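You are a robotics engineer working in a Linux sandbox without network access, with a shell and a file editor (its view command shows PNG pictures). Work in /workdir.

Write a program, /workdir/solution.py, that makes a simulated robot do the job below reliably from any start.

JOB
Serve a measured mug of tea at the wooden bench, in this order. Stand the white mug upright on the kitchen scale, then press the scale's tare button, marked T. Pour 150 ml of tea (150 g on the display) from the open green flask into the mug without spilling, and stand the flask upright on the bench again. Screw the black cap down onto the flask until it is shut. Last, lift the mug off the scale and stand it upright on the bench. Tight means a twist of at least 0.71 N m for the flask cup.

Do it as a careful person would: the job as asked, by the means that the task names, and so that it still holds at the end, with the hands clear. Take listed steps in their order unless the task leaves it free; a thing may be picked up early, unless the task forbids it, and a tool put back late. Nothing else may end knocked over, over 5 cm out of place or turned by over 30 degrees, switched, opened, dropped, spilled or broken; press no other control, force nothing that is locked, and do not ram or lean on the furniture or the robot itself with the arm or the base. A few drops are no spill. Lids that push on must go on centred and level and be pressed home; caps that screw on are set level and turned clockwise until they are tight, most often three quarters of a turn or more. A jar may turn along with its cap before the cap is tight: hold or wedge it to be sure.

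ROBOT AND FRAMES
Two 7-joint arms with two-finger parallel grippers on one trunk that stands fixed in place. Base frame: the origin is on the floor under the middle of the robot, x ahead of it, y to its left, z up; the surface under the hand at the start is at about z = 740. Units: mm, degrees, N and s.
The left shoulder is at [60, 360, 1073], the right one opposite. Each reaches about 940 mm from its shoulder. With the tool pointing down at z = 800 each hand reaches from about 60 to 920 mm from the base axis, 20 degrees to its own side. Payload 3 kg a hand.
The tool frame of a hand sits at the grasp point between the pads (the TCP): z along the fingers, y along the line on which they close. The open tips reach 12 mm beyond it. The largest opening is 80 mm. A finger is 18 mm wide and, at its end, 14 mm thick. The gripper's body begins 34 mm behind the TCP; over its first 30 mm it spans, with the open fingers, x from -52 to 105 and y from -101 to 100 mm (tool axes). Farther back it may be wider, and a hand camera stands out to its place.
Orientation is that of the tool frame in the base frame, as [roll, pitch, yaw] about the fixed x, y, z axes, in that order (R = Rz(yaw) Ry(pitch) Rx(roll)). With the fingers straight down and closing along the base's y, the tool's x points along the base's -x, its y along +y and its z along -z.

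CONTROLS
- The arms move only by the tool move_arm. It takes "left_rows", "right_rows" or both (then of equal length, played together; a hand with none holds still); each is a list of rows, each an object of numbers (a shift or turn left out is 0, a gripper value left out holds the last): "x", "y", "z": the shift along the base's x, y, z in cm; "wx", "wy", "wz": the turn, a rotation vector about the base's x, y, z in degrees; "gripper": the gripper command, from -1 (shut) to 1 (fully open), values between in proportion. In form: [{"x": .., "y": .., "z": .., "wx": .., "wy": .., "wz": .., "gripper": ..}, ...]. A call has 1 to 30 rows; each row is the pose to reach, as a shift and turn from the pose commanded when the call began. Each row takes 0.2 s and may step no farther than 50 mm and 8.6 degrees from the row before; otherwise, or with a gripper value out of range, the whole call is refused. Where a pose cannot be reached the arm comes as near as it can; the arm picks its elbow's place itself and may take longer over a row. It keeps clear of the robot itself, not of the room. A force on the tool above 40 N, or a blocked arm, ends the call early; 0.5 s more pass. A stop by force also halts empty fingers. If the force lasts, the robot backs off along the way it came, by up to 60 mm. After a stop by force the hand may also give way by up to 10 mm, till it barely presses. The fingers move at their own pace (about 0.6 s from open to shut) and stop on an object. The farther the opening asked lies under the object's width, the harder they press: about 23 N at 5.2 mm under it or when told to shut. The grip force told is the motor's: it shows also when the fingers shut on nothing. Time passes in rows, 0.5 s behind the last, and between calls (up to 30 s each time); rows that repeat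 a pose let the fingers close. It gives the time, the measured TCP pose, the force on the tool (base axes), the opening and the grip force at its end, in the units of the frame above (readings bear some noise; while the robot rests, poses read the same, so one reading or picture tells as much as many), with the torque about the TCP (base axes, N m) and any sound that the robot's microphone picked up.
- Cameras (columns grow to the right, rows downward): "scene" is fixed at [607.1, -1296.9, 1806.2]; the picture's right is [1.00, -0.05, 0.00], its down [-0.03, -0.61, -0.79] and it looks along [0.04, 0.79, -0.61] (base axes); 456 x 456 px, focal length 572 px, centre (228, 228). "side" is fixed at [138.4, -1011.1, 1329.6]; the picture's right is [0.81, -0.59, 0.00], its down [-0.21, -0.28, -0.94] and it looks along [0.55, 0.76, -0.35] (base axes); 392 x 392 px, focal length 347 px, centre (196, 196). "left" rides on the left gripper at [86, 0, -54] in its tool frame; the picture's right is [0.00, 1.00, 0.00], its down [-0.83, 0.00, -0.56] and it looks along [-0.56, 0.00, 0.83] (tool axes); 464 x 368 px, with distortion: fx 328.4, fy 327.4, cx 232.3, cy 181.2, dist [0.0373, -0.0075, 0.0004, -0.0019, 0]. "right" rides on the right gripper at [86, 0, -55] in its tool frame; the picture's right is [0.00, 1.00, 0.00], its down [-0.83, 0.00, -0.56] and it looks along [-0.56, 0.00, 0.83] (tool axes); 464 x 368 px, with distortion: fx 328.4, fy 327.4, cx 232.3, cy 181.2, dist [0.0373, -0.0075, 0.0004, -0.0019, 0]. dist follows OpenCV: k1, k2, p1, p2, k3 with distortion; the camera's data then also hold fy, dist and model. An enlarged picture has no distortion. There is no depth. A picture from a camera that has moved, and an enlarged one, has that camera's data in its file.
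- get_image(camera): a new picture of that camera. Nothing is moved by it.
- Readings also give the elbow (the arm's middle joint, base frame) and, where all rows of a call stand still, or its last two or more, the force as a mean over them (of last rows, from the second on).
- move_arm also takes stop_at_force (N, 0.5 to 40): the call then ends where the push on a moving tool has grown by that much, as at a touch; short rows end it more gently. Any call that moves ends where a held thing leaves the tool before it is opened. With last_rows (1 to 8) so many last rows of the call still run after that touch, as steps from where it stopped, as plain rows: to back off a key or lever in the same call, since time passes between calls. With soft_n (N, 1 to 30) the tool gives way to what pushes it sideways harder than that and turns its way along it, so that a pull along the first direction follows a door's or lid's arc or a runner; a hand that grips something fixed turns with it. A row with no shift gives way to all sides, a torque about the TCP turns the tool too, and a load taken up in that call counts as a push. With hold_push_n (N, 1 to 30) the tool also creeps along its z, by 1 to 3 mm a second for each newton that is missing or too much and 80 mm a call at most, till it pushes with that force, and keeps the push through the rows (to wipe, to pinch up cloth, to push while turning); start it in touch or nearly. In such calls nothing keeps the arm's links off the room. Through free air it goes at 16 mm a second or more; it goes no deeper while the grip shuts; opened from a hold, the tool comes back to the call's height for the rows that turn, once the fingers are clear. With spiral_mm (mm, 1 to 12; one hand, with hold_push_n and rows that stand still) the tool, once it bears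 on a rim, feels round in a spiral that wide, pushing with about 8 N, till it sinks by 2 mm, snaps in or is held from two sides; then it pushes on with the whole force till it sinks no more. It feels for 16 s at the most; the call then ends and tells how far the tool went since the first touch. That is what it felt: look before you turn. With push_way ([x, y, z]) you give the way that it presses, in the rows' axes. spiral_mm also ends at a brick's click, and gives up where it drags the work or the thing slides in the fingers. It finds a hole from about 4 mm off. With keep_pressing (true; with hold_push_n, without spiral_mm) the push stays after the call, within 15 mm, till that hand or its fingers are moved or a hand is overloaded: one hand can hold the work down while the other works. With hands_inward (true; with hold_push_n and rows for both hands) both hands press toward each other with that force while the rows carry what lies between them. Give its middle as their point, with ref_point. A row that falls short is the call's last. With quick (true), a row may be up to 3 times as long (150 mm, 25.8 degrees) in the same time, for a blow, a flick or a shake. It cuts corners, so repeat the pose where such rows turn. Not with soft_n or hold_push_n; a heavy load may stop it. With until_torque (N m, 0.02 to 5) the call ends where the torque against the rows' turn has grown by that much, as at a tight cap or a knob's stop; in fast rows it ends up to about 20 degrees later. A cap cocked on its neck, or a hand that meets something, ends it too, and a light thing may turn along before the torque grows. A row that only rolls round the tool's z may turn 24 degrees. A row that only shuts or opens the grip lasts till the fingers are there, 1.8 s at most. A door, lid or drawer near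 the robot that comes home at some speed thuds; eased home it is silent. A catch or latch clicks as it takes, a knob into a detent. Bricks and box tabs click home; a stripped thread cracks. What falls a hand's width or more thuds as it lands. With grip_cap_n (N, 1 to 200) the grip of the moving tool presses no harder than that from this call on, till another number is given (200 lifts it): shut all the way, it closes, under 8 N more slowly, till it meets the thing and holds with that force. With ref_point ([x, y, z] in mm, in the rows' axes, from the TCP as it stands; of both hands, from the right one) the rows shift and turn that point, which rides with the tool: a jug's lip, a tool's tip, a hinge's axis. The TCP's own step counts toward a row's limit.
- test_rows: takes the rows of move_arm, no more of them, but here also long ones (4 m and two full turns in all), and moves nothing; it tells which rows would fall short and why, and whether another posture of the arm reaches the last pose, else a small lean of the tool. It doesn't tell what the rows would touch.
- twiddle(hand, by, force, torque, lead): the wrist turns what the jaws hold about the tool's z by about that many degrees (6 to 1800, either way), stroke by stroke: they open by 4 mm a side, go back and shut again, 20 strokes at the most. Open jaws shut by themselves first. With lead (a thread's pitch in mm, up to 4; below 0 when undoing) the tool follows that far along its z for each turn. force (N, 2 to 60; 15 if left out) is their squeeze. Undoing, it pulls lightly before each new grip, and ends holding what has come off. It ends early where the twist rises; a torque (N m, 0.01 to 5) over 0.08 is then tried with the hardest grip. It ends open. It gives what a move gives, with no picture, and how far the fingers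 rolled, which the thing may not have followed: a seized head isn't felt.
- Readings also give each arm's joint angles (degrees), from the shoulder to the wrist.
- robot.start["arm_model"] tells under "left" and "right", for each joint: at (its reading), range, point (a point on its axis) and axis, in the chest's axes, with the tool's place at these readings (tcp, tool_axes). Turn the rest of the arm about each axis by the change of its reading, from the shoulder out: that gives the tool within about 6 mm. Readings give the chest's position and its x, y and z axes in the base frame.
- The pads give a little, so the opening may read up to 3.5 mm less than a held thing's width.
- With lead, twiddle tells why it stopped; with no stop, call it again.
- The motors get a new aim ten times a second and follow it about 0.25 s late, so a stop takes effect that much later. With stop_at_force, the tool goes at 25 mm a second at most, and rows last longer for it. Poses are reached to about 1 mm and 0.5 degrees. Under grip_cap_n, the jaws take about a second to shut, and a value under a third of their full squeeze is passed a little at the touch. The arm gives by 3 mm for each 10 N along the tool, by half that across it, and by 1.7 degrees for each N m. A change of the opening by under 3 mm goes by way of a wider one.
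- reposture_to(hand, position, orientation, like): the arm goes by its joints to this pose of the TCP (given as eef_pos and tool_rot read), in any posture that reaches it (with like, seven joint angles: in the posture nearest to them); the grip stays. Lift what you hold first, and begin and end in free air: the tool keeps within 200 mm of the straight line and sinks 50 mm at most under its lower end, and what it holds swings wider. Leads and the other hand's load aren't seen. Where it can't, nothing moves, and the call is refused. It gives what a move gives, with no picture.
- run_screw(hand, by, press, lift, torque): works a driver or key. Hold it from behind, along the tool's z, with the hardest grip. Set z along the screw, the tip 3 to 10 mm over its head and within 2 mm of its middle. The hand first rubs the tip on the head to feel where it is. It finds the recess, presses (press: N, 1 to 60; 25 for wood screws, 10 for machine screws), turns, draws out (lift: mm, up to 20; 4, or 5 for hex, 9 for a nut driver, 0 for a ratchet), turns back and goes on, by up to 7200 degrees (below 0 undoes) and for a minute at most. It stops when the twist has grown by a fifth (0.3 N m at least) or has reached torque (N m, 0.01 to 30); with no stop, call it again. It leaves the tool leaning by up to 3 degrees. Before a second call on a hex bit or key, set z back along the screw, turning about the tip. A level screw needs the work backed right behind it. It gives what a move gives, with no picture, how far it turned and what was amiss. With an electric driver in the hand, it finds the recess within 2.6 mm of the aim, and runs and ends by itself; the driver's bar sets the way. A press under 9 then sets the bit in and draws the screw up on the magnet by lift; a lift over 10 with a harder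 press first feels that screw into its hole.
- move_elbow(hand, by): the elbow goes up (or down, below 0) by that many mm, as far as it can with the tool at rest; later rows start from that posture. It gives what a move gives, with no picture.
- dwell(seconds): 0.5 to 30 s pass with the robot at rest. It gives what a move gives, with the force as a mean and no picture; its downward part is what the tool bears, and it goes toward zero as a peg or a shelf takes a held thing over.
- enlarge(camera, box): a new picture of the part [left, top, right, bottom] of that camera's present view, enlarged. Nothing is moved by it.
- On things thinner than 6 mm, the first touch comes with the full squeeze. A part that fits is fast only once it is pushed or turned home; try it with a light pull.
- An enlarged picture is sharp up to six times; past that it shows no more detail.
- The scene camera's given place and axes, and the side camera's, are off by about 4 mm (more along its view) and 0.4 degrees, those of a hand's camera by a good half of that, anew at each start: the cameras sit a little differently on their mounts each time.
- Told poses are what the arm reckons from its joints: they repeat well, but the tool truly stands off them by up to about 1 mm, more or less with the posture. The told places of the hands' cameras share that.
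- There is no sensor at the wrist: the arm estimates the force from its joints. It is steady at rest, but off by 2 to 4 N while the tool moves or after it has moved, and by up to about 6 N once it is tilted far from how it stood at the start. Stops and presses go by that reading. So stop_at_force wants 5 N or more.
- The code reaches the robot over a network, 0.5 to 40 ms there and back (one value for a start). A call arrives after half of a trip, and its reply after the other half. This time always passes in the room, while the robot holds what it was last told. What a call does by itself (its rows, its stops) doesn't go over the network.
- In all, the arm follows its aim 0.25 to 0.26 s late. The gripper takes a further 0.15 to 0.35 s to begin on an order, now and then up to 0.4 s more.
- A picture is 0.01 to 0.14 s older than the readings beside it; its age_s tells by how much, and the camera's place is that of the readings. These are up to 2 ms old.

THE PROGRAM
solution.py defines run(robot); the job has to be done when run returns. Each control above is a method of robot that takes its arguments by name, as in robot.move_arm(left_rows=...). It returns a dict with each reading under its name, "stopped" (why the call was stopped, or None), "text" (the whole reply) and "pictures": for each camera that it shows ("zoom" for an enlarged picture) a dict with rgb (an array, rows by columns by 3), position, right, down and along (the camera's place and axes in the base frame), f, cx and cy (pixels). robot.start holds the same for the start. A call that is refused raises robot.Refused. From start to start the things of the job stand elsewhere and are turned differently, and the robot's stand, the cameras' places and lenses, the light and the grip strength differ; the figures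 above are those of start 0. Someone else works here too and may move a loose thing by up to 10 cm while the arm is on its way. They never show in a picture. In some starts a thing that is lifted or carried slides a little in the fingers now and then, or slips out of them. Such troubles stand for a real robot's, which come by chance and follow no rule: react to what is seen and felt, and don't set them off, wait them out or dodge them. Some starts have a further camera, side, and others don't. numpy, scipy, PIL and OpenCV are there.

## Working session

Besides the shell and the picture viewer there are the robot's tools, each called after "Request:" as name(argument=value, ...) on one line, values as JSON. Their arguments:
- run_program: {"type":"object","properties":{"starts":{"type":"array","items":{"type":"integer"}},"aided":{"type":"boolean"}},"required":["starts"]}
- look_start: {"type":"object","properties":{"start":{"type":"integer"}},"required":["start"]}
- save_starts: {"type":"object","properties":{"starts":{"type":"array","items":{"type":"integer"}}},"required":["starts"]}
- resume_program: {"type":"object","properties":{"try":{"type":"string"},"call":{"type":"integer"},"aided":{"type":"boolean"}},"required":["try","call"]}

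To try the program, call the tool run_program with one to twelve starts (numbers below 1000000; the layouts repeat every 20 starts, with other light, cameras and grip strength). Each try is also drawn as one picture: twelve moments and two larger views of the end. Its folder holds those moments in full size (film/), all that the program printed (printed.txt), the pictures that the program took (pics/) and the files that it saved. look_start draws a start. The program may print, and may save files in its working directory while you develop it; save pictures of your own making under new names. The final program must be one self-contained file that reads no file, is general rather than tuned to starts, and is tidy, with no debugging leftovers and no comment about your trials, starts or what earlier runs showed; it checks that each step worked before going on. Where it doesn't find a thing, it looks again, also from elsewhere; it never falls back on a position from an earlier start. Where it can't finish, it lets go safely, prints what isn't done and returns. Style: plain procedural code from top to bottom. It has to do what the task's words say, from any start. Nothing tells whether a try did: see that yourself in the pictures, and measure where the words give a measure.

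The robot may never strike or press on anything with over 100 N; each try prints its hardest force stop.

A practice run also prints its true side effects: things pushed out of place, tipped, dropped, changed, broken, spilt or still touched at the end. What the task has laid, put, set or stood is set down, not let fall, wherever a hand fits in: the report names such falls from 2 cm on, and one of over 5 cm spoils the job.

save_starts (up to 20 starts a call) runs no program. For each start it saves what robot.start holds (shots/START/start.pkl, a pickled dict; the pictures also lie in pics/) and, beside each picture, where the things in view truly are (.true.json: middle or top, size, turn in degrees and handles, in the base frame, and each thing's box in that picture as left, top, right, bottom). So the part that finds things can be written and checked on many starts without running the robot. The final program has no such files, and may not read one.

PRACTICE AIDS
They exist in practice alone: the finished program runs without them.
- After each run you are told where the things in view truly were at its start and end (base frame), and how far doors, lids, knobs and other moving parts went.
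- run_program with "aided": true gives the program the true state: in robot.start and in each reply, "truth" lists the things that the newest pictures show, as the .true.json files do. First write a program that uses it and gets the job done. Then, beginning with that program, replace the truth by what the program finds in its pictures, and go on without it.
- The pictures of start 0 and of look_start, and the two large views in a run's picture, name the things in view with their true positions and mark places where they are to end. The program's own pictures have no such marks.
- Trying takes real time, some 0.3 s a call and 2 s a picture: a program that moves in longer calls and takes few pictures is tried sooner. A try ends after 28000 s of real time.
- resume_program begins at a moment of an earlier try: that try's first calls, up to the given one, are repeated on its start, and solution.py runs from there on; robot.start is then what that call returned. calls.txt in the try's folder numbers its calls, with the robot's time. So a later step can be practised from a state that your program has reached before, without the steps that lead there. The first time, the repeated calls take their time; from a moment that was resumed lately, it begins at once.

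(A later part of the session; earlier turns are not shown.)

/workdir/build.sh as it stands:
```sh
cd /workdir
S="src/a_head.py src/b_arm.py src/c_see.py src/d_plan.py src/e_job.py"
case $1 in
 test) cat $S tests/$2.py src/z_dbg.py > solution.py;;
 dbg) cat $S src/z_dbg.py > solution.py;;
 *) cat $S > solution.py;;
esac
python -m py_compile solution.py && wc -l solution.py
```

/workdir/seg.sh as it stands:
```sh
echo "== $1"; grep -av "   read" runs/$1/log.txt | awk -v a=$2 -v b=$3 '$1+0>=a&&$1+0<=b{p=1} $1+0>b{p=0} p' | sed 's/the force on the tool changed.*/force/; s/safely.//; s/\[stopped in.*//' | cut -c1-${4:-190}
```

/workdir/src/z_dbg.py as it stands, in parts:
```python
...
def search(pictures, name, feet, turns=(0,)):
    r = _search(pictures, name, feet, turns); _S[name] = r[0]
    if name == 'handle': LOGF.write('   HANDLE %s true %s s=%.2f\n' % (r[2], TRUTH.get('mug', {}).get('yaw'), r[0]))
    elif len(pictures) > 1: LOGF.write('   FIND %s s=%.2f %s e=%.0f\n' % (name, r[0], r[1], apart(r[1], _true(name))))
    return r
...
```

```bash
cd /workdir && sh seg.sh 022_start29 8 40 170; sh seg.sh 022_start29 86 96 170; grep -a "hardest\|leant" runs/022*/log.txt | sed 's/ q=[^ ]*//' | cut -c1-200 | head; for s in 25 28 31; do echo == $s; grep -a "JUMP\|move_cap/take/grip\|move_cap/set_down l\|FIND cap\|PRINT" runs/022_start$s/log.txt | cut -c1-160; done
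```

```text
== 022_start29
8 pic right close_flask/survey/look_down
   FIND flask s=0.49 [660. 132. 740.] e=4
   FIND cap s=0.17 [654. 123. 948.] e=128
   FIND cap s=0.63 [672. 252. 740.] e=3
9 15s close_flask/grip_flask/swing l p=640,230,1150 F=2,1,-2 w=80.0 q=58,-4,-31,133,-114,66,-46
10 17s close_flask/grip_flask/travel l p=561,98,995 F=0,2,-2 w=80.0 q=68,14,-23,137,-110,73,-26
11 18s close_flask/grip_flask/travel/move l p=561,97,875 F=-0,0,-1 w=80.0 q=65,33,-19,131,-108,74,-13
12 pic left close_flask/grip_flask
   MEASURE flask s=0.41 [656.1 134.5 740. ] e=[0.1 0.5 0. ]
13 20s close_flask/grip_flask/move l p=599,115,875 F=-0,1,-2 w=80.0 q=62,35,-21,128,-113,71,-13
14 pic left close_flask/grip_flask
   MEASURE flask s=0.30 [655.5 134.1 740. ] e=[-0.5  0.1  0. ]
15 21s close_flask/grip_flask/move l p=608,118,875 F=-0,0,-3 w=80.0 q=61,36,-22,127,-113,70,-13
16 23s close_flask/grip_flask/take l p=651,132,875 F=-1,0,-2 w=80.0 q=57,38,-23,121,-117,67,-13
17 25s close_flask/grip_flask/take/grip l p=651,132,875 F=-0,2,-2 w=72.0 q=58,39,-24,121,-116,66,-13
18 26s close_flask/lift/move l p=650,132,920 F=-0,0,-10 w=71.8 q=59,32,-26,124,-117,65,-16 IN=-32,-0,4 tilt=0
19 pic left close_flask/lift/check_load/check_load
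   LOAD flask s=0.46 [22.5  0.   1.5]
PRINT While trying to screw the cap on: the flask has slid in the fingers.
20 29s clear_hands/put_away/set_down l p=651,132,898 F=-0,1,-8 w=71.8 q=59,35,-25,123,-117,66,-15 IN=-31,-0,4 tilt=0 [stopped: stopped in row 10 (left hand): force
21 30s clear_hands/put_away/set_down l p=651,132,898 F=-1,1,-8 w=71.8 q=59,35,-25,123,-117,66,-15 IN=-31,-0,5 tilt=0 [stopped: stopped in row 2 (left hand): force
22 31s clear_hands/put_away/set_down/let_go/grip l p=651,132,898 F=-0,0,-2 w=80.0 q=59,35,-25,123,-117,65,-15
23 33s clear_hands/put_away/set_down/let_go l p=575,106,899 F=1,1,-1 w=80.0 q=65,30,-21,132,-110,72,-15
24 34s clear_hands/park/travel l p=575,106,1019 F=-0,0,-2 w=80.0 q=65,10,-23,137,-112,71,-29
25 36s clear_hands/park/travel/move l p=640,230,1151 F=0,0,-2 w=80.0 q=56,-4,-29,134,-114,66,-46
26 40s clear_hands/park/swing l p=565,200,1227 F=0,0,-2 w=80.0 q=9,6,8,86,4,104,17
27 40s clear_hands/park/travel/move r p=565,-260,1226 F=1,-1,1 w=80.0 q=7,3,3,90,3,103,10
28 pic left survey/look_down
29 pic right survey/look_down
   FIND flask s=0.48 [654. 132. 740.] e=2
   FIND cap s=0.17 [642. 126. 969.] e=127
   FIND scale s=0.93 [ 720. -102.  758.] e=3
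   FIND mug s=0.77 [ 624. -426.  740.] e=2
   HANDLE 355 true -9.0 s=0.70
   FIND cap s=0.63 [672. 252. 740.] e=3
30 pic left close_flask/survey/look_down
31 pic right close_flask/survey/look_down
   FIND flask s=0.48 [654. 132. 740.] e=2
   FIND cap s=0.17 [651. 123. 951.] e=128
   FIND cap s=0.63 [672. 252. 740.] e=3
32 50s close_flask/grip_flask/swing l p=640,230,1150 F=-0,0,-3 w=80.0 q=51,-4,-25,134,-114,66,-45
33 52s close_flask/grip_flask/travel l p=555,98,994 F=0,0,-2 w=80.0 q=59,12,-13,138,-111,75,-26
34 54s close_flask/grip_flask/travel/move l p=555,97,876 F=0,-0,-2 w=80.0 q=60,32,-13,132,-110,77,-14
35 pic left close_flask/grip_flask
   MEASURE flask s=0.42 [654.1 134.6 740. ] e=[0.1 0.6 0. ]
36 55s close_flask/grip_flask/move l p=597,116,875 F=-0,0,-2 w=80.0 q=56,33,-15,128,-115,74,-14
37 pic left close_flask/grip_flask
   MEASURE flask s=0.30 [653.5 134.4 740. ] e=[-0.5  0.4  0. ]
38 56s close_flask/grip_flask/move l p=606,118,875 F=-1,0,-2 w=80.0 q=55,34,-16,127,-115,74,-14
39 59s close_flask/grip_flask/take l p=650,133,875 F=-0,2,-3 w=80.0 q=52,37,-17,122,-119,70,-14
40 60s close_flask/grip_flask/take/grip l p=650,133,875 F=0,-1,-3 w=72.0 q=52,37,-17,122,-119,70,-14
== 022_start29
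86 128s clear_hands/let_go r p=515,63,825 F=-1,-2,0 w=80.0 q=71,44,-13,118,-112,74,-14
87 130s clear_hands/park/travel/move l p=565,200,1226 F=0,-1,-1 w=80.0 q=15,6,1,86,4,103,16
88 132s clear_hands/park/travel r p=515,63,1025 F=-0,-2,0 w=80.0 q=72,15,-15,128,-113,69,-32
89 134s clear_hands/park/travel/move r p=640,-230,1150 F=-1,-1,-1 w=80.0 q=54,-4,-27,133,-114,66,-46
90 138s clear_hands/park/swing r p=565,-260,1227 F=0,-2,0 w=80.0 q=10,3,0,90,3,103,10
91 pic left survey/look_down
92 pic right survey/look_down
   FIND flask s=0.56 [600.  60. 740.] e=0
   FIND cap s=0.19 [591.  54. 945.] e=96
   FIND scale s=0.92 [ 720. -102.  758.] e=3
   FIND mug s=0.78 [ 624. -426.  740.] e=2
   HANDLE 355 true -9.0 s=0.69
   FIND cap s=0.40 [1074.  174.  740.] e=486
   FIND cap s=0.44 [ 6. -3.  0.] e=603
   FIND cup s=0.31 [-9.  0.  0.] e=738
   FIND cap s=0.21 [-1.99840144e-15  0.00000000e+00 -9.00000000e+00] e=608
   FIND cup s=0.24 [-3.33066907e-15  0.00000000e+00 -1.50000000e+01] e=729
   FIND cap s=0.32 [ -0.36184428   2.05212086 -11.81769304] e=608
   FIND cup s=0.27 [ -0.36184428   2.05212086 -11.81769304] e=730
   FIND cap s=0.35 [-1.05280001  2.89254424 -8.45723359] e=608
   FIND cup s=0.35 [ -3.68302951  10.1190404  -12.04326845] e=734
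   FIND cap s=0.32 [-6.89711432 11.94615242 -5.89230485] e=612
   FIND cup s=0.29 [-8.94615242 15.49519053 -6.99038106] e=740
   FIND cap s=0.30 [-8.62558588 10.27957296  7.34368082] e=614
   FIND cup s=0.26 [ -4.72042704   5.62558588 -13.41902948] e=734
   FIND cap s=0.25 [-6.81953687  5.72227088 19.94365896] e=613
   FIND cup s=0.26 [ -4.93724772   4.14284274 -24.98920645] e=734
   FIND cap s=0.30 [ -8.30384758   4.79422863 -19.39230485] e=615
   FIND cup s=0.35 [  1.99519053  -1.15192379 -15.99038106] e=727
   FIND cap s=0.38 [ -2.40558909   0.87556282 -10.50935445] e=610
   FIND cup s=0.41 [ -2.40558909   0.87556282 -10.50935445] e=731
   FIND cap s=0.41 [-8.21558658  1.44862958 -4.51725686] e=615
   FIND cup s=0.42 [-1.8834785   0.33210808 -6.42979105] e=731
   FIND cap s=0.46 [-9.00000000e+00  1.21722487e-15  3.00000000e+00] e=617
   FIND cup s=0.46 [-1.20000000e+01  6.86542647e-17 -3.00000000e+00] e=741
   FIND cap s=0.42 [-5.30604765 -0.93559936  3.99631233] e=613
   FIND cup s=0.39 [-2.90953893 -0.51303021  0.52094453] e=732
   FIND cap s=0.30 [-12.03767433  -4.38135515  17.43267403] e=621
   FIND cup s=0.25 [-9.87556282 -3.59441091 -2.55997443] e=738
   FIND cap s=0.32 [-11.59807621  -6.69615242   0.80384758] e=621
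   FIND cup s=0.27 [-8.39711432 -4.84807621 -4.79422863] e=737
   FIND cap s=0.37 [-9.99631233 -8.38790199  3.11718466] e=620
   FIND cup s=0.30 [-11.19026332  -9.38974582  -3.40744483] e=739
   FIND cap s=0.39 [-8.15021809 -9.71305169  1.1093115 ] e=618
   FIND cup s=0.34 [-7.38605815 -8.80236133 -9.64181415] e=735
   FIND cap s=0.46 [ -5.94615242 -10.29903811  -3.40192379] e=616
   FIND cup s=0.44 [-4.44615242 -7.70096189 -8.59807621] e=732
   FIND cap s=0.56 [-2.27929616 -6.26231474  0.766957  ] e=612
   FIND cup s=0.51 [-1.57742949 -4.33395191 -4.87119872] e=730
   FIND cap s=0.60 [-0.69395235 -3.93559936  5.38790199] e=609
   FIND cup s=0.54 [-0.42256915 -2.39650872 -3.47536779] e=729
   FIND cap s=0.61 [-1.33226763e-15 -7.34788079e-16  6.00000000e+00] e=608
   FIND cup s=0.50 [ 6.66133815e-16  3.67394040e-16 -3.00000000e+00] e=729
   FIND cap s=0.57 [-0.69395235  3.93559936  5.38790199] e=608
   FIND cup s=0.52 [ 0.09046107 -0.51303021 -2.95442326] e=729
   FIND cap s=0.53 [-2.6302295   7.22649616  3.58603486] e=609
   FIND cup s=0.50 [-1.92836283  5.29813333 -2.05212086] e=732
   FIND cap s=0.49 [-6.14711432 10.64711432  3.29422863] e=611
   FIND cup s=0.47 [-3.89711432  6.75       -4.5       ] e=734
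   FIND cap s=0.37 [-6.67300646  7.95257942  3.03767433] e=612
   FIND cup s=0.36 [-4.43163489  5.2814168  -5.78508849] e=734
   FIND cap s=0.30 [-7.95257942  6.67300646 -3.03767433] e=614
   FIND cup s=0.31 [-4.71489553  3.9562671  -2.66790383] e=734
   FIND cap s=0.31 [-4.75480947  2.74519053 20.49038106] e=612
   FIND cup s=0.29 [-7.35288568  4.24519053 15.29422863] e=737
   FIND cap s=0.39 [ 2.89254424 -1.05280001  8.45723359] e=605
   FIND cup s=0.38 [ 0.96418141 -0.35093334  2.81907786] e=728
   FIND cap s=0.47 [-4.79301743  0.84513829  6.95073558] e=612
   FIND cup s=0.45 [-5.30604765  0.93559936  3.99631233] e=734
   FIND cap s=0.44 [-9.00000000e+00  9.87139364e-16  3.00000000e+00] e=617
   FIND cup s=0.47 [ 3.00000000e+00  1.15042755e-16 -3.00000000e+00] e=726
   FIND cap s=0.37 [-16.43117316  -2.89725915  -9.03451372] e=624
   FIND cup s=0.39 [-2.39650872 -0.42256915 -3.47536779] e=731
   FIND cap s=0.33 [-10.35278908  -3.76810707 -13.58753574] e=619
   FIND cup s=0.34 [ -6.739541    -2.45299232 -15.38055317] e=735
   FIND cap s=0.27 [-8.74519053 -5.04903811 11.49038106] e=618
   FIND cup s=0.27 [ -7.95577137  -4.59326674 -26.08845727] e=736
   FIND cap s=0.29 [-10.90700268  -9.15206193   7.63394099] e=621
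   FIND cup s=0.25 [-14.42794721 -12.10648519   3.77721533] e=742
   FIND cap s=0.28 [-12.58185298 -14.99446849   4.67577699] e=624
   FIND cup s=0.27 [-13.82138071 -16.47168012   2.37764366] e=741
   FIND cap s=0.24 [-5.19615242 -9.          6.        ] e=615
   FIND cup s=0.23 [-13.59326674 -23.54422863  -5.08845727] e=740
   FIND cap s=0.21 [-1.66604809 -4.57742949 -4.61209529] e=611
   FIND cup s=0.17 [ -4.99814426 -13.73228848 -13.83628588] e=732
   FIND cap s=0.22 [-0.18092214 -1.02606043 -5.90884652] e=608
   FIND cup s=0.16 [ -0.96533556  -5.47469001 -14.25117176] e=729
   FIND cap s=0.46 [ 4. -2.  0.] e=604
   FIND cup s=0.31 [-3. -1.  0.] e=732
   FIND cap s=0.22 [-1.11022302e-15 -1.00000000e+00 -5.00000000e+00] e=608
   FIND cup s=0.23 [-1.33226763e-15  0.00000000e+00 -6.00000000e+00] e=729
   FIND cap s=0.36 [ 0.22140538 -1.25565233 -4.28652737] e=608
   FIND cup s=0.28 [-0.21107583  1.1970705  -6.89365427] e=729
   FIND cap s=0.36 [-0.11697778  0.3213938  -0.93969262] e=608
   FIND cup s=0.30 [-2.30883569  6.34347394 -3.92805501] e=732
   FIND cap s=0.33 [-4.28108891  7.41506351 -0.83012702] e=610
   FIND cup s=0.28 [-4.53108891  7.84807621 -1.69615242] e=734
   FIND cap s=0.27 [-2.97145934  3.54124735 -3.95347905] e=610
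   FIND cup s=0.26 [-4.86184688  5.79412349 -2.79116066] e=735
   FIND cap s=0.23 [ 4.12807144 -3.46386322 -3.31069144] e=605
   FIND cup s=0.24 [-0.0741174   0.06219188 -9.21903676] e=729
   FIND cap s=0.28 [ 3.78108891 -2.1830127  -5.56217783] e=605
   FIND cup s=0.29 [ 0.03108891 -0.01794919 -8.06217783] e=729
   FIND cap s=0.38 [ 2.24975663 -0.81884445 -6.57784835] e=606
   FIND cup s=0.37 [ 2.24975663 -0.81884445 -6.57784835] e=727
   FIND cap s=0.41 [ 4.22140538 -0.74434767 -1.2750228 ] e=604
   FIND cup s=0.43 [ 4.90544567 -0.86496242 -5.21425381] e=724
   FIND cap s=0.47 [-7.00000000e+00  1.09476019e-15  3.00000000e+00] e=615
   FIND cup s=0.47 [-3.00000000e+00 -3.83475851e-17 -1.00000000e+00] e=732
   FIND cap s=0.44 [2.79474298 0.49278859 4.57674241] e=605
   FIND cup s=0.40 [2.11070269 0.37217383 0.6375114 ] e=727
   FIND cap s=0.29 [-4.1748765  -1.51953078 -0.51130467] e=612
   FIND cup s=0.25 [-3.69440727 -1.34465428 -4.95411544] e=732
   FIND cap s=0.33 [-6.34807621 -3.66506351 -2.69615242] e=615
   FIND cup s=0.26 [-3.78108891 -2.1830127  -5.56217783] e=732
   FIND cap s=0.38 [-6.38094758 -5.35425076 -2.14837305] e=615
   FIND cup s=0.28 [-3.44682714 -2.89223138 -5.3623111 ] e=732
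   FIND cap s=0.38 [-4.68635487 -5.58498025 -2.20137994] e=614
   FIND cup s=0.29 [-1.38094758 -1.64574924 -8.32973548] e=730
   FIND cap s=0.45 [-2.78108891 -4.8169873  -4.3660254 ] e=612
   FIND cup s=0.39 [-1.53108891 -2.65192379 -8.69615242] e=730
   FIND cap s=0.56 [-1.25603569 -3.45092969 -4.52917858] e=610
   FIND cup s=0.51 [-1.43091218 -3.93139892 -8.97198935] e=730
   FIND cap s=0.61 [-0.62373291 -3.5373651  -2.66420822] e=609
   FIND cup s=0.53 [-0.30195439 -1.71246843 -7.4145988 ] e=729
   FIND cap s=0.61 [-1.2246468e-16 -1.0000000e+00 -1.2246468e-16] e=608
   FIND cup s=0.50 [ 9.6487359e-16 -3.0000000e+00 -6.0000000e+00] e=728
   FIND cap s=0.58 [-0.31186645  1.76868255 -1.33210411] e=608
   FIND cup s=0.53 [ 0.04006576 -0.22722419 -7.06730245] e=729
   FIND cap s=0.55 [-1.402553    3.85348269 -0.42838795] e=608
   FIND cup s=0.50 [-0.90510235  2.48674828 -7.34825644] e=730
   FIND cap s=0.49 [-3.53108891  6.1160254  -1.76794919] e=610
   FIND cup s=0.47 [-2.03108891  3.51794919 -6.96410162] e=731
   FIND cap s=0.37 [-5.51270669  6.569788   -0.66929105] e=612
   FIND cup s=0.36 [-0.8885437   1.05892515 -7.68694787] e=730
   FIND cap s=0.30 [-0.39798366  0.33394795 -2.1748765 ] e=608
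   FIND cup s=0.31 [-2.86000305  2.3998275  -6.00509871] e=732
   FIND cap s=0.28 [-4.1830127   2.41506351  1.6339746 ] e=611
   FIND cup s=0.27 [-2.59807621  1.5        -5.19615242] e=732
   FIND cap s=0.40 [ 3.13277886 -1.14023825  6.2358282 ] e=605
   FIND cup s=0.39 [ 5.70068633 -2.07488014  2.04866977] e=723
   FIND cap s=0.47 [ 1.99590674 -0.35193221  5.73519834] e=606
   FIND cup s=0.46 [ 1.31186645 -0.23131745  1.79596733] e=728
   FIND cap s=0.45 [-7.00000000e+00  6.19745324e-16  3.00000000e+00] e=615
   FIND cup s=0.47 [ 7.00000000e+00 -6.19745324e-16 -3.00000000e+00] e=722
   FIND cap s=0.37 [-5.93387381 -1.04630205 -6.13957601] e=614
   FIND cup s=0.39 [ 3.42256915  0.60349128 -2.43347873] e=726
   FIND cap s=0.30 [-3.93139892 -1.43091218 -8.97198935] e=612
   FIND cup s=0.27 [-2.16535447 -0.78812458 -8.28794906] e=731
   FIND cap s=0.23 [-2.28108891 -1.3169873   6.56217783] e=610
   FIND cup s=0.24 [-6.03108891 -3.48205081  4.06217783] e=734
   FIND cap s=0.26 [-2.86000305 -2.3998275   6.00509871] e=611
   FIND cup s=0.25 [-5.79412349 -4.86184688  2.79116066] e=734
   FIND cap s=0.21 [-4.68635487 -5.58498025  2.20137994] e=614
   FIND cup s=0.19 [-5.9258826  -7.06219188 -0.09675339] e=734
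   FIND cap s=0.20 [-1.53108891 -2.65192379  8.69615242] e=610
   FIND cup s=0.14 [-4.78108891 -8.28108891 -2.56217783] e=733
   FIND cap s=0.21 [-1.28557522 -3.53208889  1.36808057] e=610
   FIND cup s=0.15 [-2.60068997 -7.14533697 -0.42493686] e=731
   FIND cap s=0.22 [0. 0. 0.] e=608
   FIND cup s=0.16 [-0.83480873 -4.7344356  -4.22944605] e=729
93 pic left close_flask/survey/look_down
94 pic right close_flask/survey/look_down
   FIND flask s=0.55 [600.  60. 740.] e=0
   FIND cap s=0.19 [591.  54. 945.] e=96
   FIND cap s=0.40 [1074.  174.  740.] e=486
   FIND cap s=0.44 [ 6. -3.  0.] e=603
   FIND cup s=0.30 [-9.  0.  0.] e=738
   FIND cap s=0.21 [-3.33066907e-15 -3.00000000e+00 -1.50000000e+01] e=609
   FIND cup s=0.24 [-3.33066907e-15  0.00000000e+00 -1.50000000e+01] e=729
   FIND cap s=0.32 [ -0.36184428   2.05212086 -11.81769304] e=608
   FIND cup s=0.27 [ -0.36184428   2.05212086 -11.81769304] e=730
   FIND cap s=0.35 [-1.05280001  2.89254424 -8.45723359] e=608
   FIND cup s=0.36 [ -3.68302951  10.1190404  -12.04326845] e=734
   FIND cap s=0.33 [-6.89711432 11.94615242 -5.89230485] e=612
   FIND cup s=0.29 [-8.94615242 15.49519053 -6.99038106] e=740
   FIND cap s=0.29 [-12.58185298  14.99446849   4.67577699] e=617
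   FIND cup s=0.26 [ -4.72042704   5.62558588 -13.41902948] e=734
   FIND cap s=0.25 [-6.81953687  5.72227088 19.94365896] e=613
   FIND cup s=0.27 [ -3.46003609   2.90331501 -27.28733978] e=733
   FIND cap s=0.31 [-11.85288568   6.84326674 -18.29422863] e=618
< truncated lines 235-348 >
... 5.73519834] e=606
   FIND cup s=0.44 [ 1.31186645 -0.23131745  1.79596733] e=728
   FIND cap s=0.44 [-7.00000000e+00  6.19745324e-16  3.00000000e+00] e=615
   FIND cup s=0.46 [ 7.00000000e+00 -6.19745324e-16 -3.00000000e+00] e=722
   FIND cap s=0.37 [-5.13503758 -0.90544567 -4.98112008] e=613
   FIND cup s=0.37 [ 3.42256915  0.60349128 -2.43347873] e=726
   FIND cap s=0.30 [-1.28233225 -0.46673077 -7.94592892] e=609
   FIND cup s=0.26 [-2.16535447 -0.78812458 -8.28794906] e=731
   FIND cap s=0.25 [-1.53108891 -0.8839746   7.06217783] e=610
   FIND cup s=0.24 [-0.78108891 -0.45096189  7.56217783] e=730
   FIND cap s=0.26 [-2.86000305 -2.3998275   6.00509871] e=611
   FIND cup s=0.24 [-5.79412349 -4.86184688  2.79116066] e=734
   FIND cap s=0.19 [-3.44682714 -4.10776862  4.49951327] e=612
   FIND cup s=0.18 [-5.9258826  -7.06219188 -0.09675339] e=734
   FIND cap s=0.19 [-1.53108891 -2.65192379  8.69615242] e=610
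   FIND cup s=0.13 [-4.03108891 -6.98205081  0.03589838] e=732
   FIND cap s=0.21 [-1.60696902 -4.41511111  1.71010072] e=610
   FIND cup s=0.14 [-2.60068997 -7.14533697 -0.42493686] e=731
   FIND cap s=0.21 [0. 0. 0.] e=608
   FIND cup s=0.16 [-1.00581881 -5.70428191 -4.05579788] e=729
PRINT While trying to screw the cap on: no room or reach to look at the cap.
95 149s clear_hands/park/travel/move l p=565,200,1226 F=0,-0,-2 w=80.0 q=15,5,1,87,4,103,16
96 150s clear_hands/park/travel/move r p=566,-260,1226 F=-1,-0,-0 w=80.0 q=10,3,-0,89,3,103,10
== 25
   FIND cap s=0.27 [517. 207. 939.] e=nan
   FIND cap s=0.61 [622. 252. 740.] e=nan
   FIND cap s=0.27 [517. 207. 939.] e=nan
   FIND cap s=0.62 [622. 252. 740.] e=nan
PRINT DROP offset [-25.50407212  37.07482037   0.        ]
   JUMP cap [ 535.   56. 1046.] -> [551. 177. 787.] yaw 33.0 tilt 145
   JUMP cap [551. 177. 787.] -> [532. 152. 773.] yaw 48.0 tilt 180
PRINT While trying to screw the cap on: test drop.
   FIND cap s=0.20 [562.  18. 957.] e=137
   FIND cap s=0.85 [538. 150. 740.] e=6
   FIND cap s=0.20 [562.  18. 957.] e=137
   FIND cap s=0.86 [538. 150. 740.] e=6
107 176s close_flask/ready_cap/move_cap/take/grip l p=534,155,800 F=1,-2,0 w=73.2 q=11,26,7,128,43,38,-134
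118 191s close_flask/ready_cap/move_cap/set_down l p=598,147,779 F=0,-3,2 w=73.2 q=46,38,-13,122,-100,48,-22 IN=11,0,25 tilt=90 [stopped: stopped in row 12 (lef
135 224s close_flask/ready_cap/move_cap/take/grip l p=638,174,781 F=1,-2,1 w=73.5 q=13,45,-1,94,21,64,-150
146 239s close_flask/ready_cap/move_cap/set_down l p=615,157,794 F=0,-2,2 w=73.5 q=48,37,-18,121,-99,44,-24 IN=-15,1,14 tilt=1 [stopped: stopped in row 14 (left
   JUMP flask [561. -81. 866.] -> [557. -78. 867.] yaw -12.0 tilt 0
   JUMP cap [561. -81. 976.] -> [556. -79. 976.] yaw -138.0 tilt 0
   JUMP flask [557. -78. 867.] -> [561. -79. 867.] yaw -12.0 tilt 1
   JUMP cap [556. -79. 976.] -> [563. -79. 975.] yaw 63.0 tilt 1
   JUMP cap [563. -79. 975.] -> [559. -80. 972.] yaw -138.0 tilt 0
PRINT CAP [ -1.38648217   0.99730547 199.03419393]
PRINT Done: 0 g of tea served, flask shut.
== 28
   FIND cap s=0.10 [784.  71. 939.] e=282
   FIND cap s=0.63 [622. 302. 740.] e=3
   FIND cap s=0.10 [784.  71. 939.] e=282
   FIND cap s=0.62 [622. 302. 740.] e=3
PRINT DROP offset [24.67659857  4.00817701  0.        ]
   JUMP cap [ 726.   86. 1047.] -> [804.  89. 773.] yaw 60.0 tilt 180
PRINT While trying to screw the cap on: test drop.
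   FIND cap s=0.20 [700.  74. 945.] e=107
   FIND cap s=0.60 [808.  92. 740.] e=4
   FIND cap s=0.20 [700.  74. 945.] e=107
   FIND cap s=0.61 [808.  92. 740.] e=4
102 170s close_flask/ready_cap/move_cap/take/grip l p=805,92,801 F=-0,-1,1 w=73.4 q=8,61,12,69,23,42,-83
113 186s close_flask/ready_cap/move_cap/set_down l p=663,321,781 F=2,0,-1 w=73.4 q=31,41,-18,117,-97,44,-24 IN=9,0,28 tilt=90 [stopped: stopped in row 12 (left 
129 219s close_flask/ready_cap/move_cap/take/grip l p=693,360,781 F=0,0,-0 w=73.4 q=-1,49,-5,86,25,67,-150
140 234s close_flask/ready_cap/move_cap/set_down l p=677,396,794 F=-2,-1,-3 w=73.4 q=23,40,-18,116,-98,43,-26 IN=-16,0,14 tilt=1 [stopped: stopped in row 14 (le
PRINT CAP [ -2.76119596   0.43877418 198.68152979]
PRINT Done: 0 g of tea served, flask shut.
== 31
   FIND cap s=0.14 [718. 333. 948.] e=103
   FIND cap s=0.55 [622. 297. 740.] e=4
   FIND cap s=0.14 [718. 333. 948.] e=103
   FIND cap s=0.55 [622. 297. 740.] e=4
PRINT DROP offset [18.62902385 29.63038087  0.        ]
   JUMP cap [ 558.  131. 1046.] -> [ 558.  132. 1024.] yaw 68.0 tilt 6
PRINT While trying to screw the cap on: test drop.
   JUMP cap [ 558.  131. 1023.] -> [644. 300. 777.] yaw 148.0 tilt 90
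   FIND cap s=0.18 [535.  93. 954.] e=233
   FIND cap s=0.44 [646. 303. 740.] e=4
   FIND cap s=0.44 [0. 0. 0.] e=710
   FIND cap s=0.22 [ 3.99680289e-15 -6.00000000e+00  1.80000000e+01] e=712
   FIND cap s=0.18 [  0.48329402  -2.74089657 -18.76842862] e=710
   FIND cap s=0.18 [  4.03042181 -11.07349292 -20.25175189] e=711
   FIND cap s=0.17 [ 12.84326674 -22.24519053   2.49038106] e=708
   FIND cap s=0.22 [  9.62742972 -11.47352395  -0.81905133] e=706
   FIND cap s=0.31 [-1.76047227  1.47721163 -1.92836283] e=711
   FIND cap s=0.39 [0. 0. 0.] e=710
   FIND cap s=0.31 [-0.96418141  0.35093334  2.81907786] e=710
   FIND cap s=0.19 [-1.02606043  0.18092214  5.90884652] e=710
   FIND cap s=0.18 [2.10000000e+01 2.71092375e-15 1.80000000e+01] e=691
   FIND cap s=0.17 [ -5.98772022  -1.05579663 -17.20559502] e=715
   FIND cap s=0.22 [-11.08322182  -4.03396284 -14.86234631] e=721
   FIND cap s=0.26 [-9.69615242 -5.59807621 -7.39230485] e=721
   FIND cap s=0.32 [2.95442326 2.47905547 4.59626666] e=706
   FIND cap s=0.45 [1.71489553 2.0437329  6.15485899] e=707
   FIND cap s=0.58 [1.84807621 3.20096189 5.59807621] e=707
   FIND cap s=0.49 [2.54161091 6.98301858 5.89725915] e=704
   FIND cap s=0.32 [1.44862958 8.21558658 4.51725686] e=705
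   FIND cap s=0.23 [ 4.13411142e-15  1.20000000e+01 -1.20000000e+01] e=705
   FIND cap s=0.21 [ 0.93559936 -5.30604765  3.99631233] e=711
   FIND cap s=0.22 [ 3.24347758 -8.91138141  0.25910343] e=710
   FIND cap s=0.25 [ 3.89711432 -6.75        4.5       ] e=709
   FIND cap s=0.29 [ 4.43163489 -5.2814168   5.78508849] e=708
   FIND cap s=0.47 [-0.28326064  0.2376839   4.22649616] e=710
   FIND cap s=0.57 [-2.25        1.29903811  1.5       ] e=711
   FIND cap s=0.42 [-2.64906666  0.96418141  1.02606043] e=712
   FIND cap s=0.28 [-6.33210808  1.1165215  -1.91253419] e=715
   FIND cap s=0.21 [ 3.0000000e+00 -2.5494925e-15  9.0000000e+00] e=707
   FIND cap s=0.22 [-3.07818129 -0.54276641 17.72653955] e=713
   FIND cap s=0.26 [-9.39833657 -3.42071476 18.70748461] e=720
   FIND cap s=0.25 [-10.04422863  -5.79903811  14.08845727] e=721
   FIND cap s=0.32 [4.99815616 4.19395099 1.55859233] e=703
   FIND cap s=0.39 [ 4.19395099  4.99815616 -1.55859233] e=704
   FIND cap s=0.45 [ 3.14711432  5.45096189 -7.09807621] e=704
   FIND cap s=0.41 [ 3.50579232  9.63208524 -6.92331958] e=702
   FIND cap s=0.28 [-0.57375509 -3.25392679 15.81400536] e=711
   FIND cap s=0.44 [ 1. -7.  0.] e=712
   FIND cap s=0.17 [-4.4408921e-16  0.0000000e+00 -2.0000000e+00] e=710
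   FIND cap s=0.14 [ 1.01614836 -5.76286374 -7.12438376] e=711
   FIND cap s=0.11 [ 1.54788996 -4.25279272 -8.03229673] e=710
   FIND cap s=0.11 [ 4.78108891 -8.28108891  2.56217783] e=709
   FIND cap s=0.17 [ 1.06403572 -1.26806839 -2.69440727] e=709
   FIND cap s=0.31 [ 3.54124735 -2.97145934 -3.95347905] e=708
   FIND cap s=0.40 [ 3.66506351 -2.1160254  -3.33012702] e=707
   FIND cap s=0.31 [ 3.61324808 -1.31511475 -1.79301743] e=707
   FIND cap s=0.19 [ 2.90953893 -0.51303021  0.52094453] e=707
   FIND cap s=0.15 [-5.00000000e+00  9.72295515e-16  3.00000000e+00] e=714
   FIND cap s=0.14 [-2.16691681 -0.3820859  -6.72000609] e=712
   FIND cap s=0.18 [ 3.93139892  1.43091218 -8.97198935] e=705
   FIND cap s=0.21 [ 4.8169873   2.78108891 -4.3660254 ] e=704
   FIND cap s=0.32 [ 1.85489248  1.55643959 -3.33719488] e=707
   FIND cap s=0.46 [-0.98480775 -1.17364818 -1.28557522] e=711
   FIND cap s=0.58 [ 0.6830127  1.1830127 -0.3660254] e=708
   FIND cap s=0.49 [0.64278761 1.76604444 0.68404029] e=708
   FIND cap s=0.32 [0.85505036 4.84923155 0.86824089] e=707
   FIND cap s=0.20 [-1.79924159e-15 -2.00000000e+00  7.00000000e+00] e=710
   FIND cap s=0.18 [ 0.98599467 -5.59185367  8.10919151] e=711
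   FIND cap s=0.18 [ 2.13277886 -5.85976175  3.33383362] e=710
   FIND cap s=0.19 [ 1.28108891 -2.21891109  9.56217783] e=709
   FIND cap s=0.27 [ 2.62047531 -3.12296087  6.03160215] e=708
   FIND cap s=0.46 [ 3.44682714 -2.89223138  5.3623111 ] e=708
   FIND cap s=0.59 [ 3.03108891 -1.75        6.06217783] e=708
   FIND cap s=0.43 [ 3.13277886 -1.14023825  6.2358282 ] e=707
   FIND cap s=0.28 [-1.25565233  0.22140538  4.28652737] e=711
   FIND cap s=0.21 [-6.00000000e+00  4.36048304e-16  3.00000000e+00] e=715
   FIND cap s=0.16 [-0.22722419 -0.04006576  7.06730245] e=710
   FIND cap s=0.18 [ 6.66486774  2.42581347 -4.86774763] e=702
   FIND cap s=0.21 [ 5.28108891  3.04903811 -4.56217783] e=703
   FIND cap s=0.32 [3.12296087 2.62047531 6.03160215] e=706
   FIND cap s=0.40 [2.97145934 3.54124735 3.95347905] e=705
   FIND cap s=0.45 [ 1.29903811  2.25       -1.5       ] e=707
   FIND cap s=0.42 [ 1.48999125  4.0937173  -2.64979334] e=706
   FIND cap s=0.28 [ 1.13676312  6.44690403 -3.18515275] e=706
   FIND cap s=0.18 [538.  90. 945.] e=235
   FIND cap s=0.45 [646. 303. 740.] e=4
   FIND cap s=0.45 [0. 0. 0.] e=710
   FIND cap s=0.22 [ 3.99680289e-15 -3.00000000e+00  1.80000000e+01] e=711
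   FIND cap s=0.19 [  0.48329402  -2.74089657 -18.76842862] e=710
   FIND cap s=0.17 [  4.38135515 -12.03767433 -17.43267403] e=711
   FIND cap s=0.17 [ 12.84326674 -22.24519053   2.49038106] e=708
   FIND cap s=0.22 [ 16.30043618 -19.42610338   2.218623  ] e=703
   FIND cap s=0.31 [0. 0. 0.] e=710
   FIND cap s=0.40 [0. 0. 0.] e=710
   FIND cap s=0.32 [-0.96418141  0.35093334  2.81907786] e=710
   FIND cap s=0.19 [ 2.90953893 -0.51303021  0.52094453] e=707
   FIND cap s=0.18 [2.10000000e+01 2.71092375e-15 1.80000000e+01] e=691
   FIND cap s=0.16 [ -6.50075044  -1.1462577  -20.16001828] e=716
   FIND cap s=0.22 [-12.04740323  -4.38489618 -17.68142418] e=722
   FIND cap s=0.25 [-9.69615242 -5.59807621 -7.39230485] e=721
   FIND cap s=0.31 [2.95442326 2.47905547 4.59626666] e=706
   FIND cap s=0.46 [1.71489553 2.0437329  6.15485899] e=707
   FIND cap s=0.57 [1.84807621 3.20096189 5.59807621] e=707
   FIND cap s=0.50 [2.54161091 6.98301858 5.89725915] e=704
   FIND cap s=0.32 [1.44862958 8.21558658 4.51725686] e=705
   FIND cap s=0.24 [ 4.13411142e-15  1.20000000e+01 -1.20000000e+01] e=705
   FIND cap s=0.21 [ 0.75467722 -4.27998722  9.90515884] e=711
   FIND cap s=0.21 [ 3.24347758 -8.91138141  0.25910343] e=710
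   FIND cap s=0.24 [ 3.89711432 -6.75        4.5       ] e=709
   FIND cap s=0.29 [ 4.43163489 -5.2814168   5.78508849] e=708
   FIND cap s=0.46 [-0.28326064  0.2376839   4.22649616] e=710
   FIND cap s=0.58 [-2.25        1.29903811  1.5       ] e=711
   FIND cap s=0.43 [-2.64906666  0.96418141  1.02606043] e=712
   FIND cap s=0.28 [-6.33210808  1.1165215  -1.91253419] e=715
   FIND cap s=0.21 [-9.00000000e+00  2.31940699e-15 -3.00000000e+00] e=718
   FIND cap s=0.21 [-3.07818129 -0.54276641 17.72653955] e=713
   FIND cap s=0.25 [-5.78508849 -2.10560001 16.91446717] e=716
   FIND cap s=0.25 [-12.29422863  -7.09807621  12.58845727] e=724
   FIND cap s=0.32 [ 6.47536779  5.43347873 -0.739541  ] e=701
   FIND cap s=0.40 [ 4.19395099  4.99815616 -1.55859233] e=704
   FIND cap s=0.45 [ 3.14711432  5.45096189 -7.09807621] e=704
   FIND cap s=0.41 [ 3.50579232  9.63208524 -6.92331958] e=702
   FIND cap s=0.29 [-0.57375509 -3.25392679 15.81400536] e=711
   FIND cap s=0.45 [ 1. -1.  0.] e=709
   FIND cap s=0.17 [-4.4408921e-16  7.0000000e+00 -2.0000000e+00] e=707
   FIND cap s=0.16 [ 0.64397453 -3.65216105 -7.76189516] e=711
   FIND cap s=0.14 [ 1.43091218 -3.93139892 -8.97198935] e=710
   FIND cap s=0.13 [ 1.28108891 -2.21891109 -9.56217783] e=709
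   FIND cap s=0.18 [ 6.33905851 -7.55459576  0.86279783] e=707
   FIND cap s=0.31 [ 1.66605205 -1.39798366  0.51953078] e=709
   FIND cap s=0.40 [ 1.0669873 -0.6160254  1.8660254] e=709
   FIND cap s=0.32 [ 1.36349145 -0.4962703   4.78483091] e=709
   FIND cap s=0.19 [ 6.78892417 -1.1970705   1.21553724] e=704
   FIND cap s=0.15 [-6.00000000e+00  1.92170627e-15  7.00000000e+00] e=715
   FIND cap s=0.14 [-1.1970705  -0.21107583 -6.89365427] e=711
   FIND cap s=0.19 [ 3.93139892  1.43091218 -8.97198935] e=705
   FIND cap s=0.23 [-3.03108891 -1.75       -6.06217783] e=713
   FIND cap s=0.31 [4.80931574 4.03549506 1.25907178] e=703
   FIND cap s=0.46 [2.87519529 3.42652432 2.44789361] e=705
   FIND cap s=0.59 [3.28108891 5.6830127  2.6339746 ] e=704
   FIND cap s=0.50 [2.24975663 6.18115555 2.394141  ] e=705
   FIND cap s=0.31 [1.13676312 6.44690403 3.18515275] e=706
   FIND cap s=0.22 [-6.35208154e-16 -7.00000000e+00 -1.00000000e+00] e=713
   FIND cap s=0.21 [ 0.47296446 -2.68231474  7.58824698] e=710
   FIND cap s=0.21 [ 2.83464553 -7.78812458 -2.3043221 ] e=710
   FIND cap s=0.24 [ 3.78108891 -6.54903811  0.90192379] e=709
   FIND cap s=0.29 [ 3.86000305 -4.6001725   3.73346882] e=708
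   FIND cap s=0.46 [ 0.89038754 -0.74712386  2.94092094] e=709
   FIND cap s=0.59 [ 0.4330127 -0.25       0.8660254] e=709
   FIND cap s=0.43 [ 1.20441603 -0.43837158  0.59767248] e=709
   FIND cap s=0.29 [-2.28171276  0.40232752 -1.62231915] e=711
   FIND cap s=0.21 [-6.00000000e+00  1.99036054e-15 -4.00000000e+00] e=715
   FIND cap s=0.20 [2.68231474 0.47296446 7.58824698] e=707
   FIND cap s=0.18 [-1.60696902 -0.58488889  4.6984631 ] e=711
   FIND cap s=0.20 [-4.53108891 -2.6160254   5.06217783] e=715
   FIND cap s=0.32 [6.07738413 5.09953078 1.4353355 ] e=702
   FIND cap s=0.40 [5.84665464 6.96777167 1.50558544] e=701
   FIND cap s=0.44 [ 3.03108891  5.25       -3.5       ] e=705
   FIND cap s=0.39 [ 2.01580108  5.53836794 -4.27352624] e=705
   FIND cap s=0.27 [ 1.13676312  6.44690403 -3.18515275] e=706
82 145s close_flask/ready_cap/move_cap/take/grip l p=655,318,781 F=1,-0,0 w=73.6 q=-3,41,1,102,28,55,-142
93 161s close_flask/ready_cap/move_cap/set_down l p=617,395,794 F=0,2,-3 w=73.6 q=26,34,-18,127,-102,46,-19 IN=-17,0,14 tilt=180 [stopped: stopped in row 14 (le
109 196s close_flask/ready_cap/move_cap/take/grip l p=622,400,800 F=0,0,-1 w=72.6 q=-7,36,-3,109,30,57,-147
120 213s close_flask/ready_cap/move_cap/set_down l p=605,379,778 F=-0,2,-3 w=72.3 q=30,36,-20,127,-100,46,-18 IN=11,0,25 tilt=90 [stopped: stopped in row 13 (le
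136 246s close_flask/ready_cap/move_cap/take/grip l p=628,418,780 F=0,1,1 w=73.6 q=-9,40,-2,105,26,58,-150
147 261s close_flask/ready_cap/move_cap/set_down l p=617,396,793 F=-1,2,-2 w=73.6 q=25,34,-17,127,-102,46,-20 IN=-14,0,13 tilt=0 [stopped: stopped in row 14 (le
   JUMP cap [540. 100. 975.] -> [537.  99. 972.] yaw 76.0 tilt 0
PRINT CAP [ -1.65989024  -0.63808201 198.94493513]
PRINT Done: 0 g of tea served, flask shut.
```

```bash
cd /workdir && sed -i "s/    elif len(pictures) > 1: LOGF/    elif len(pictures) > 1 and 700 < r[1][2] < 800: LOGF/" src/z_dbg.py && sh build.sh dbg
```

```text
1348 solution.py
```

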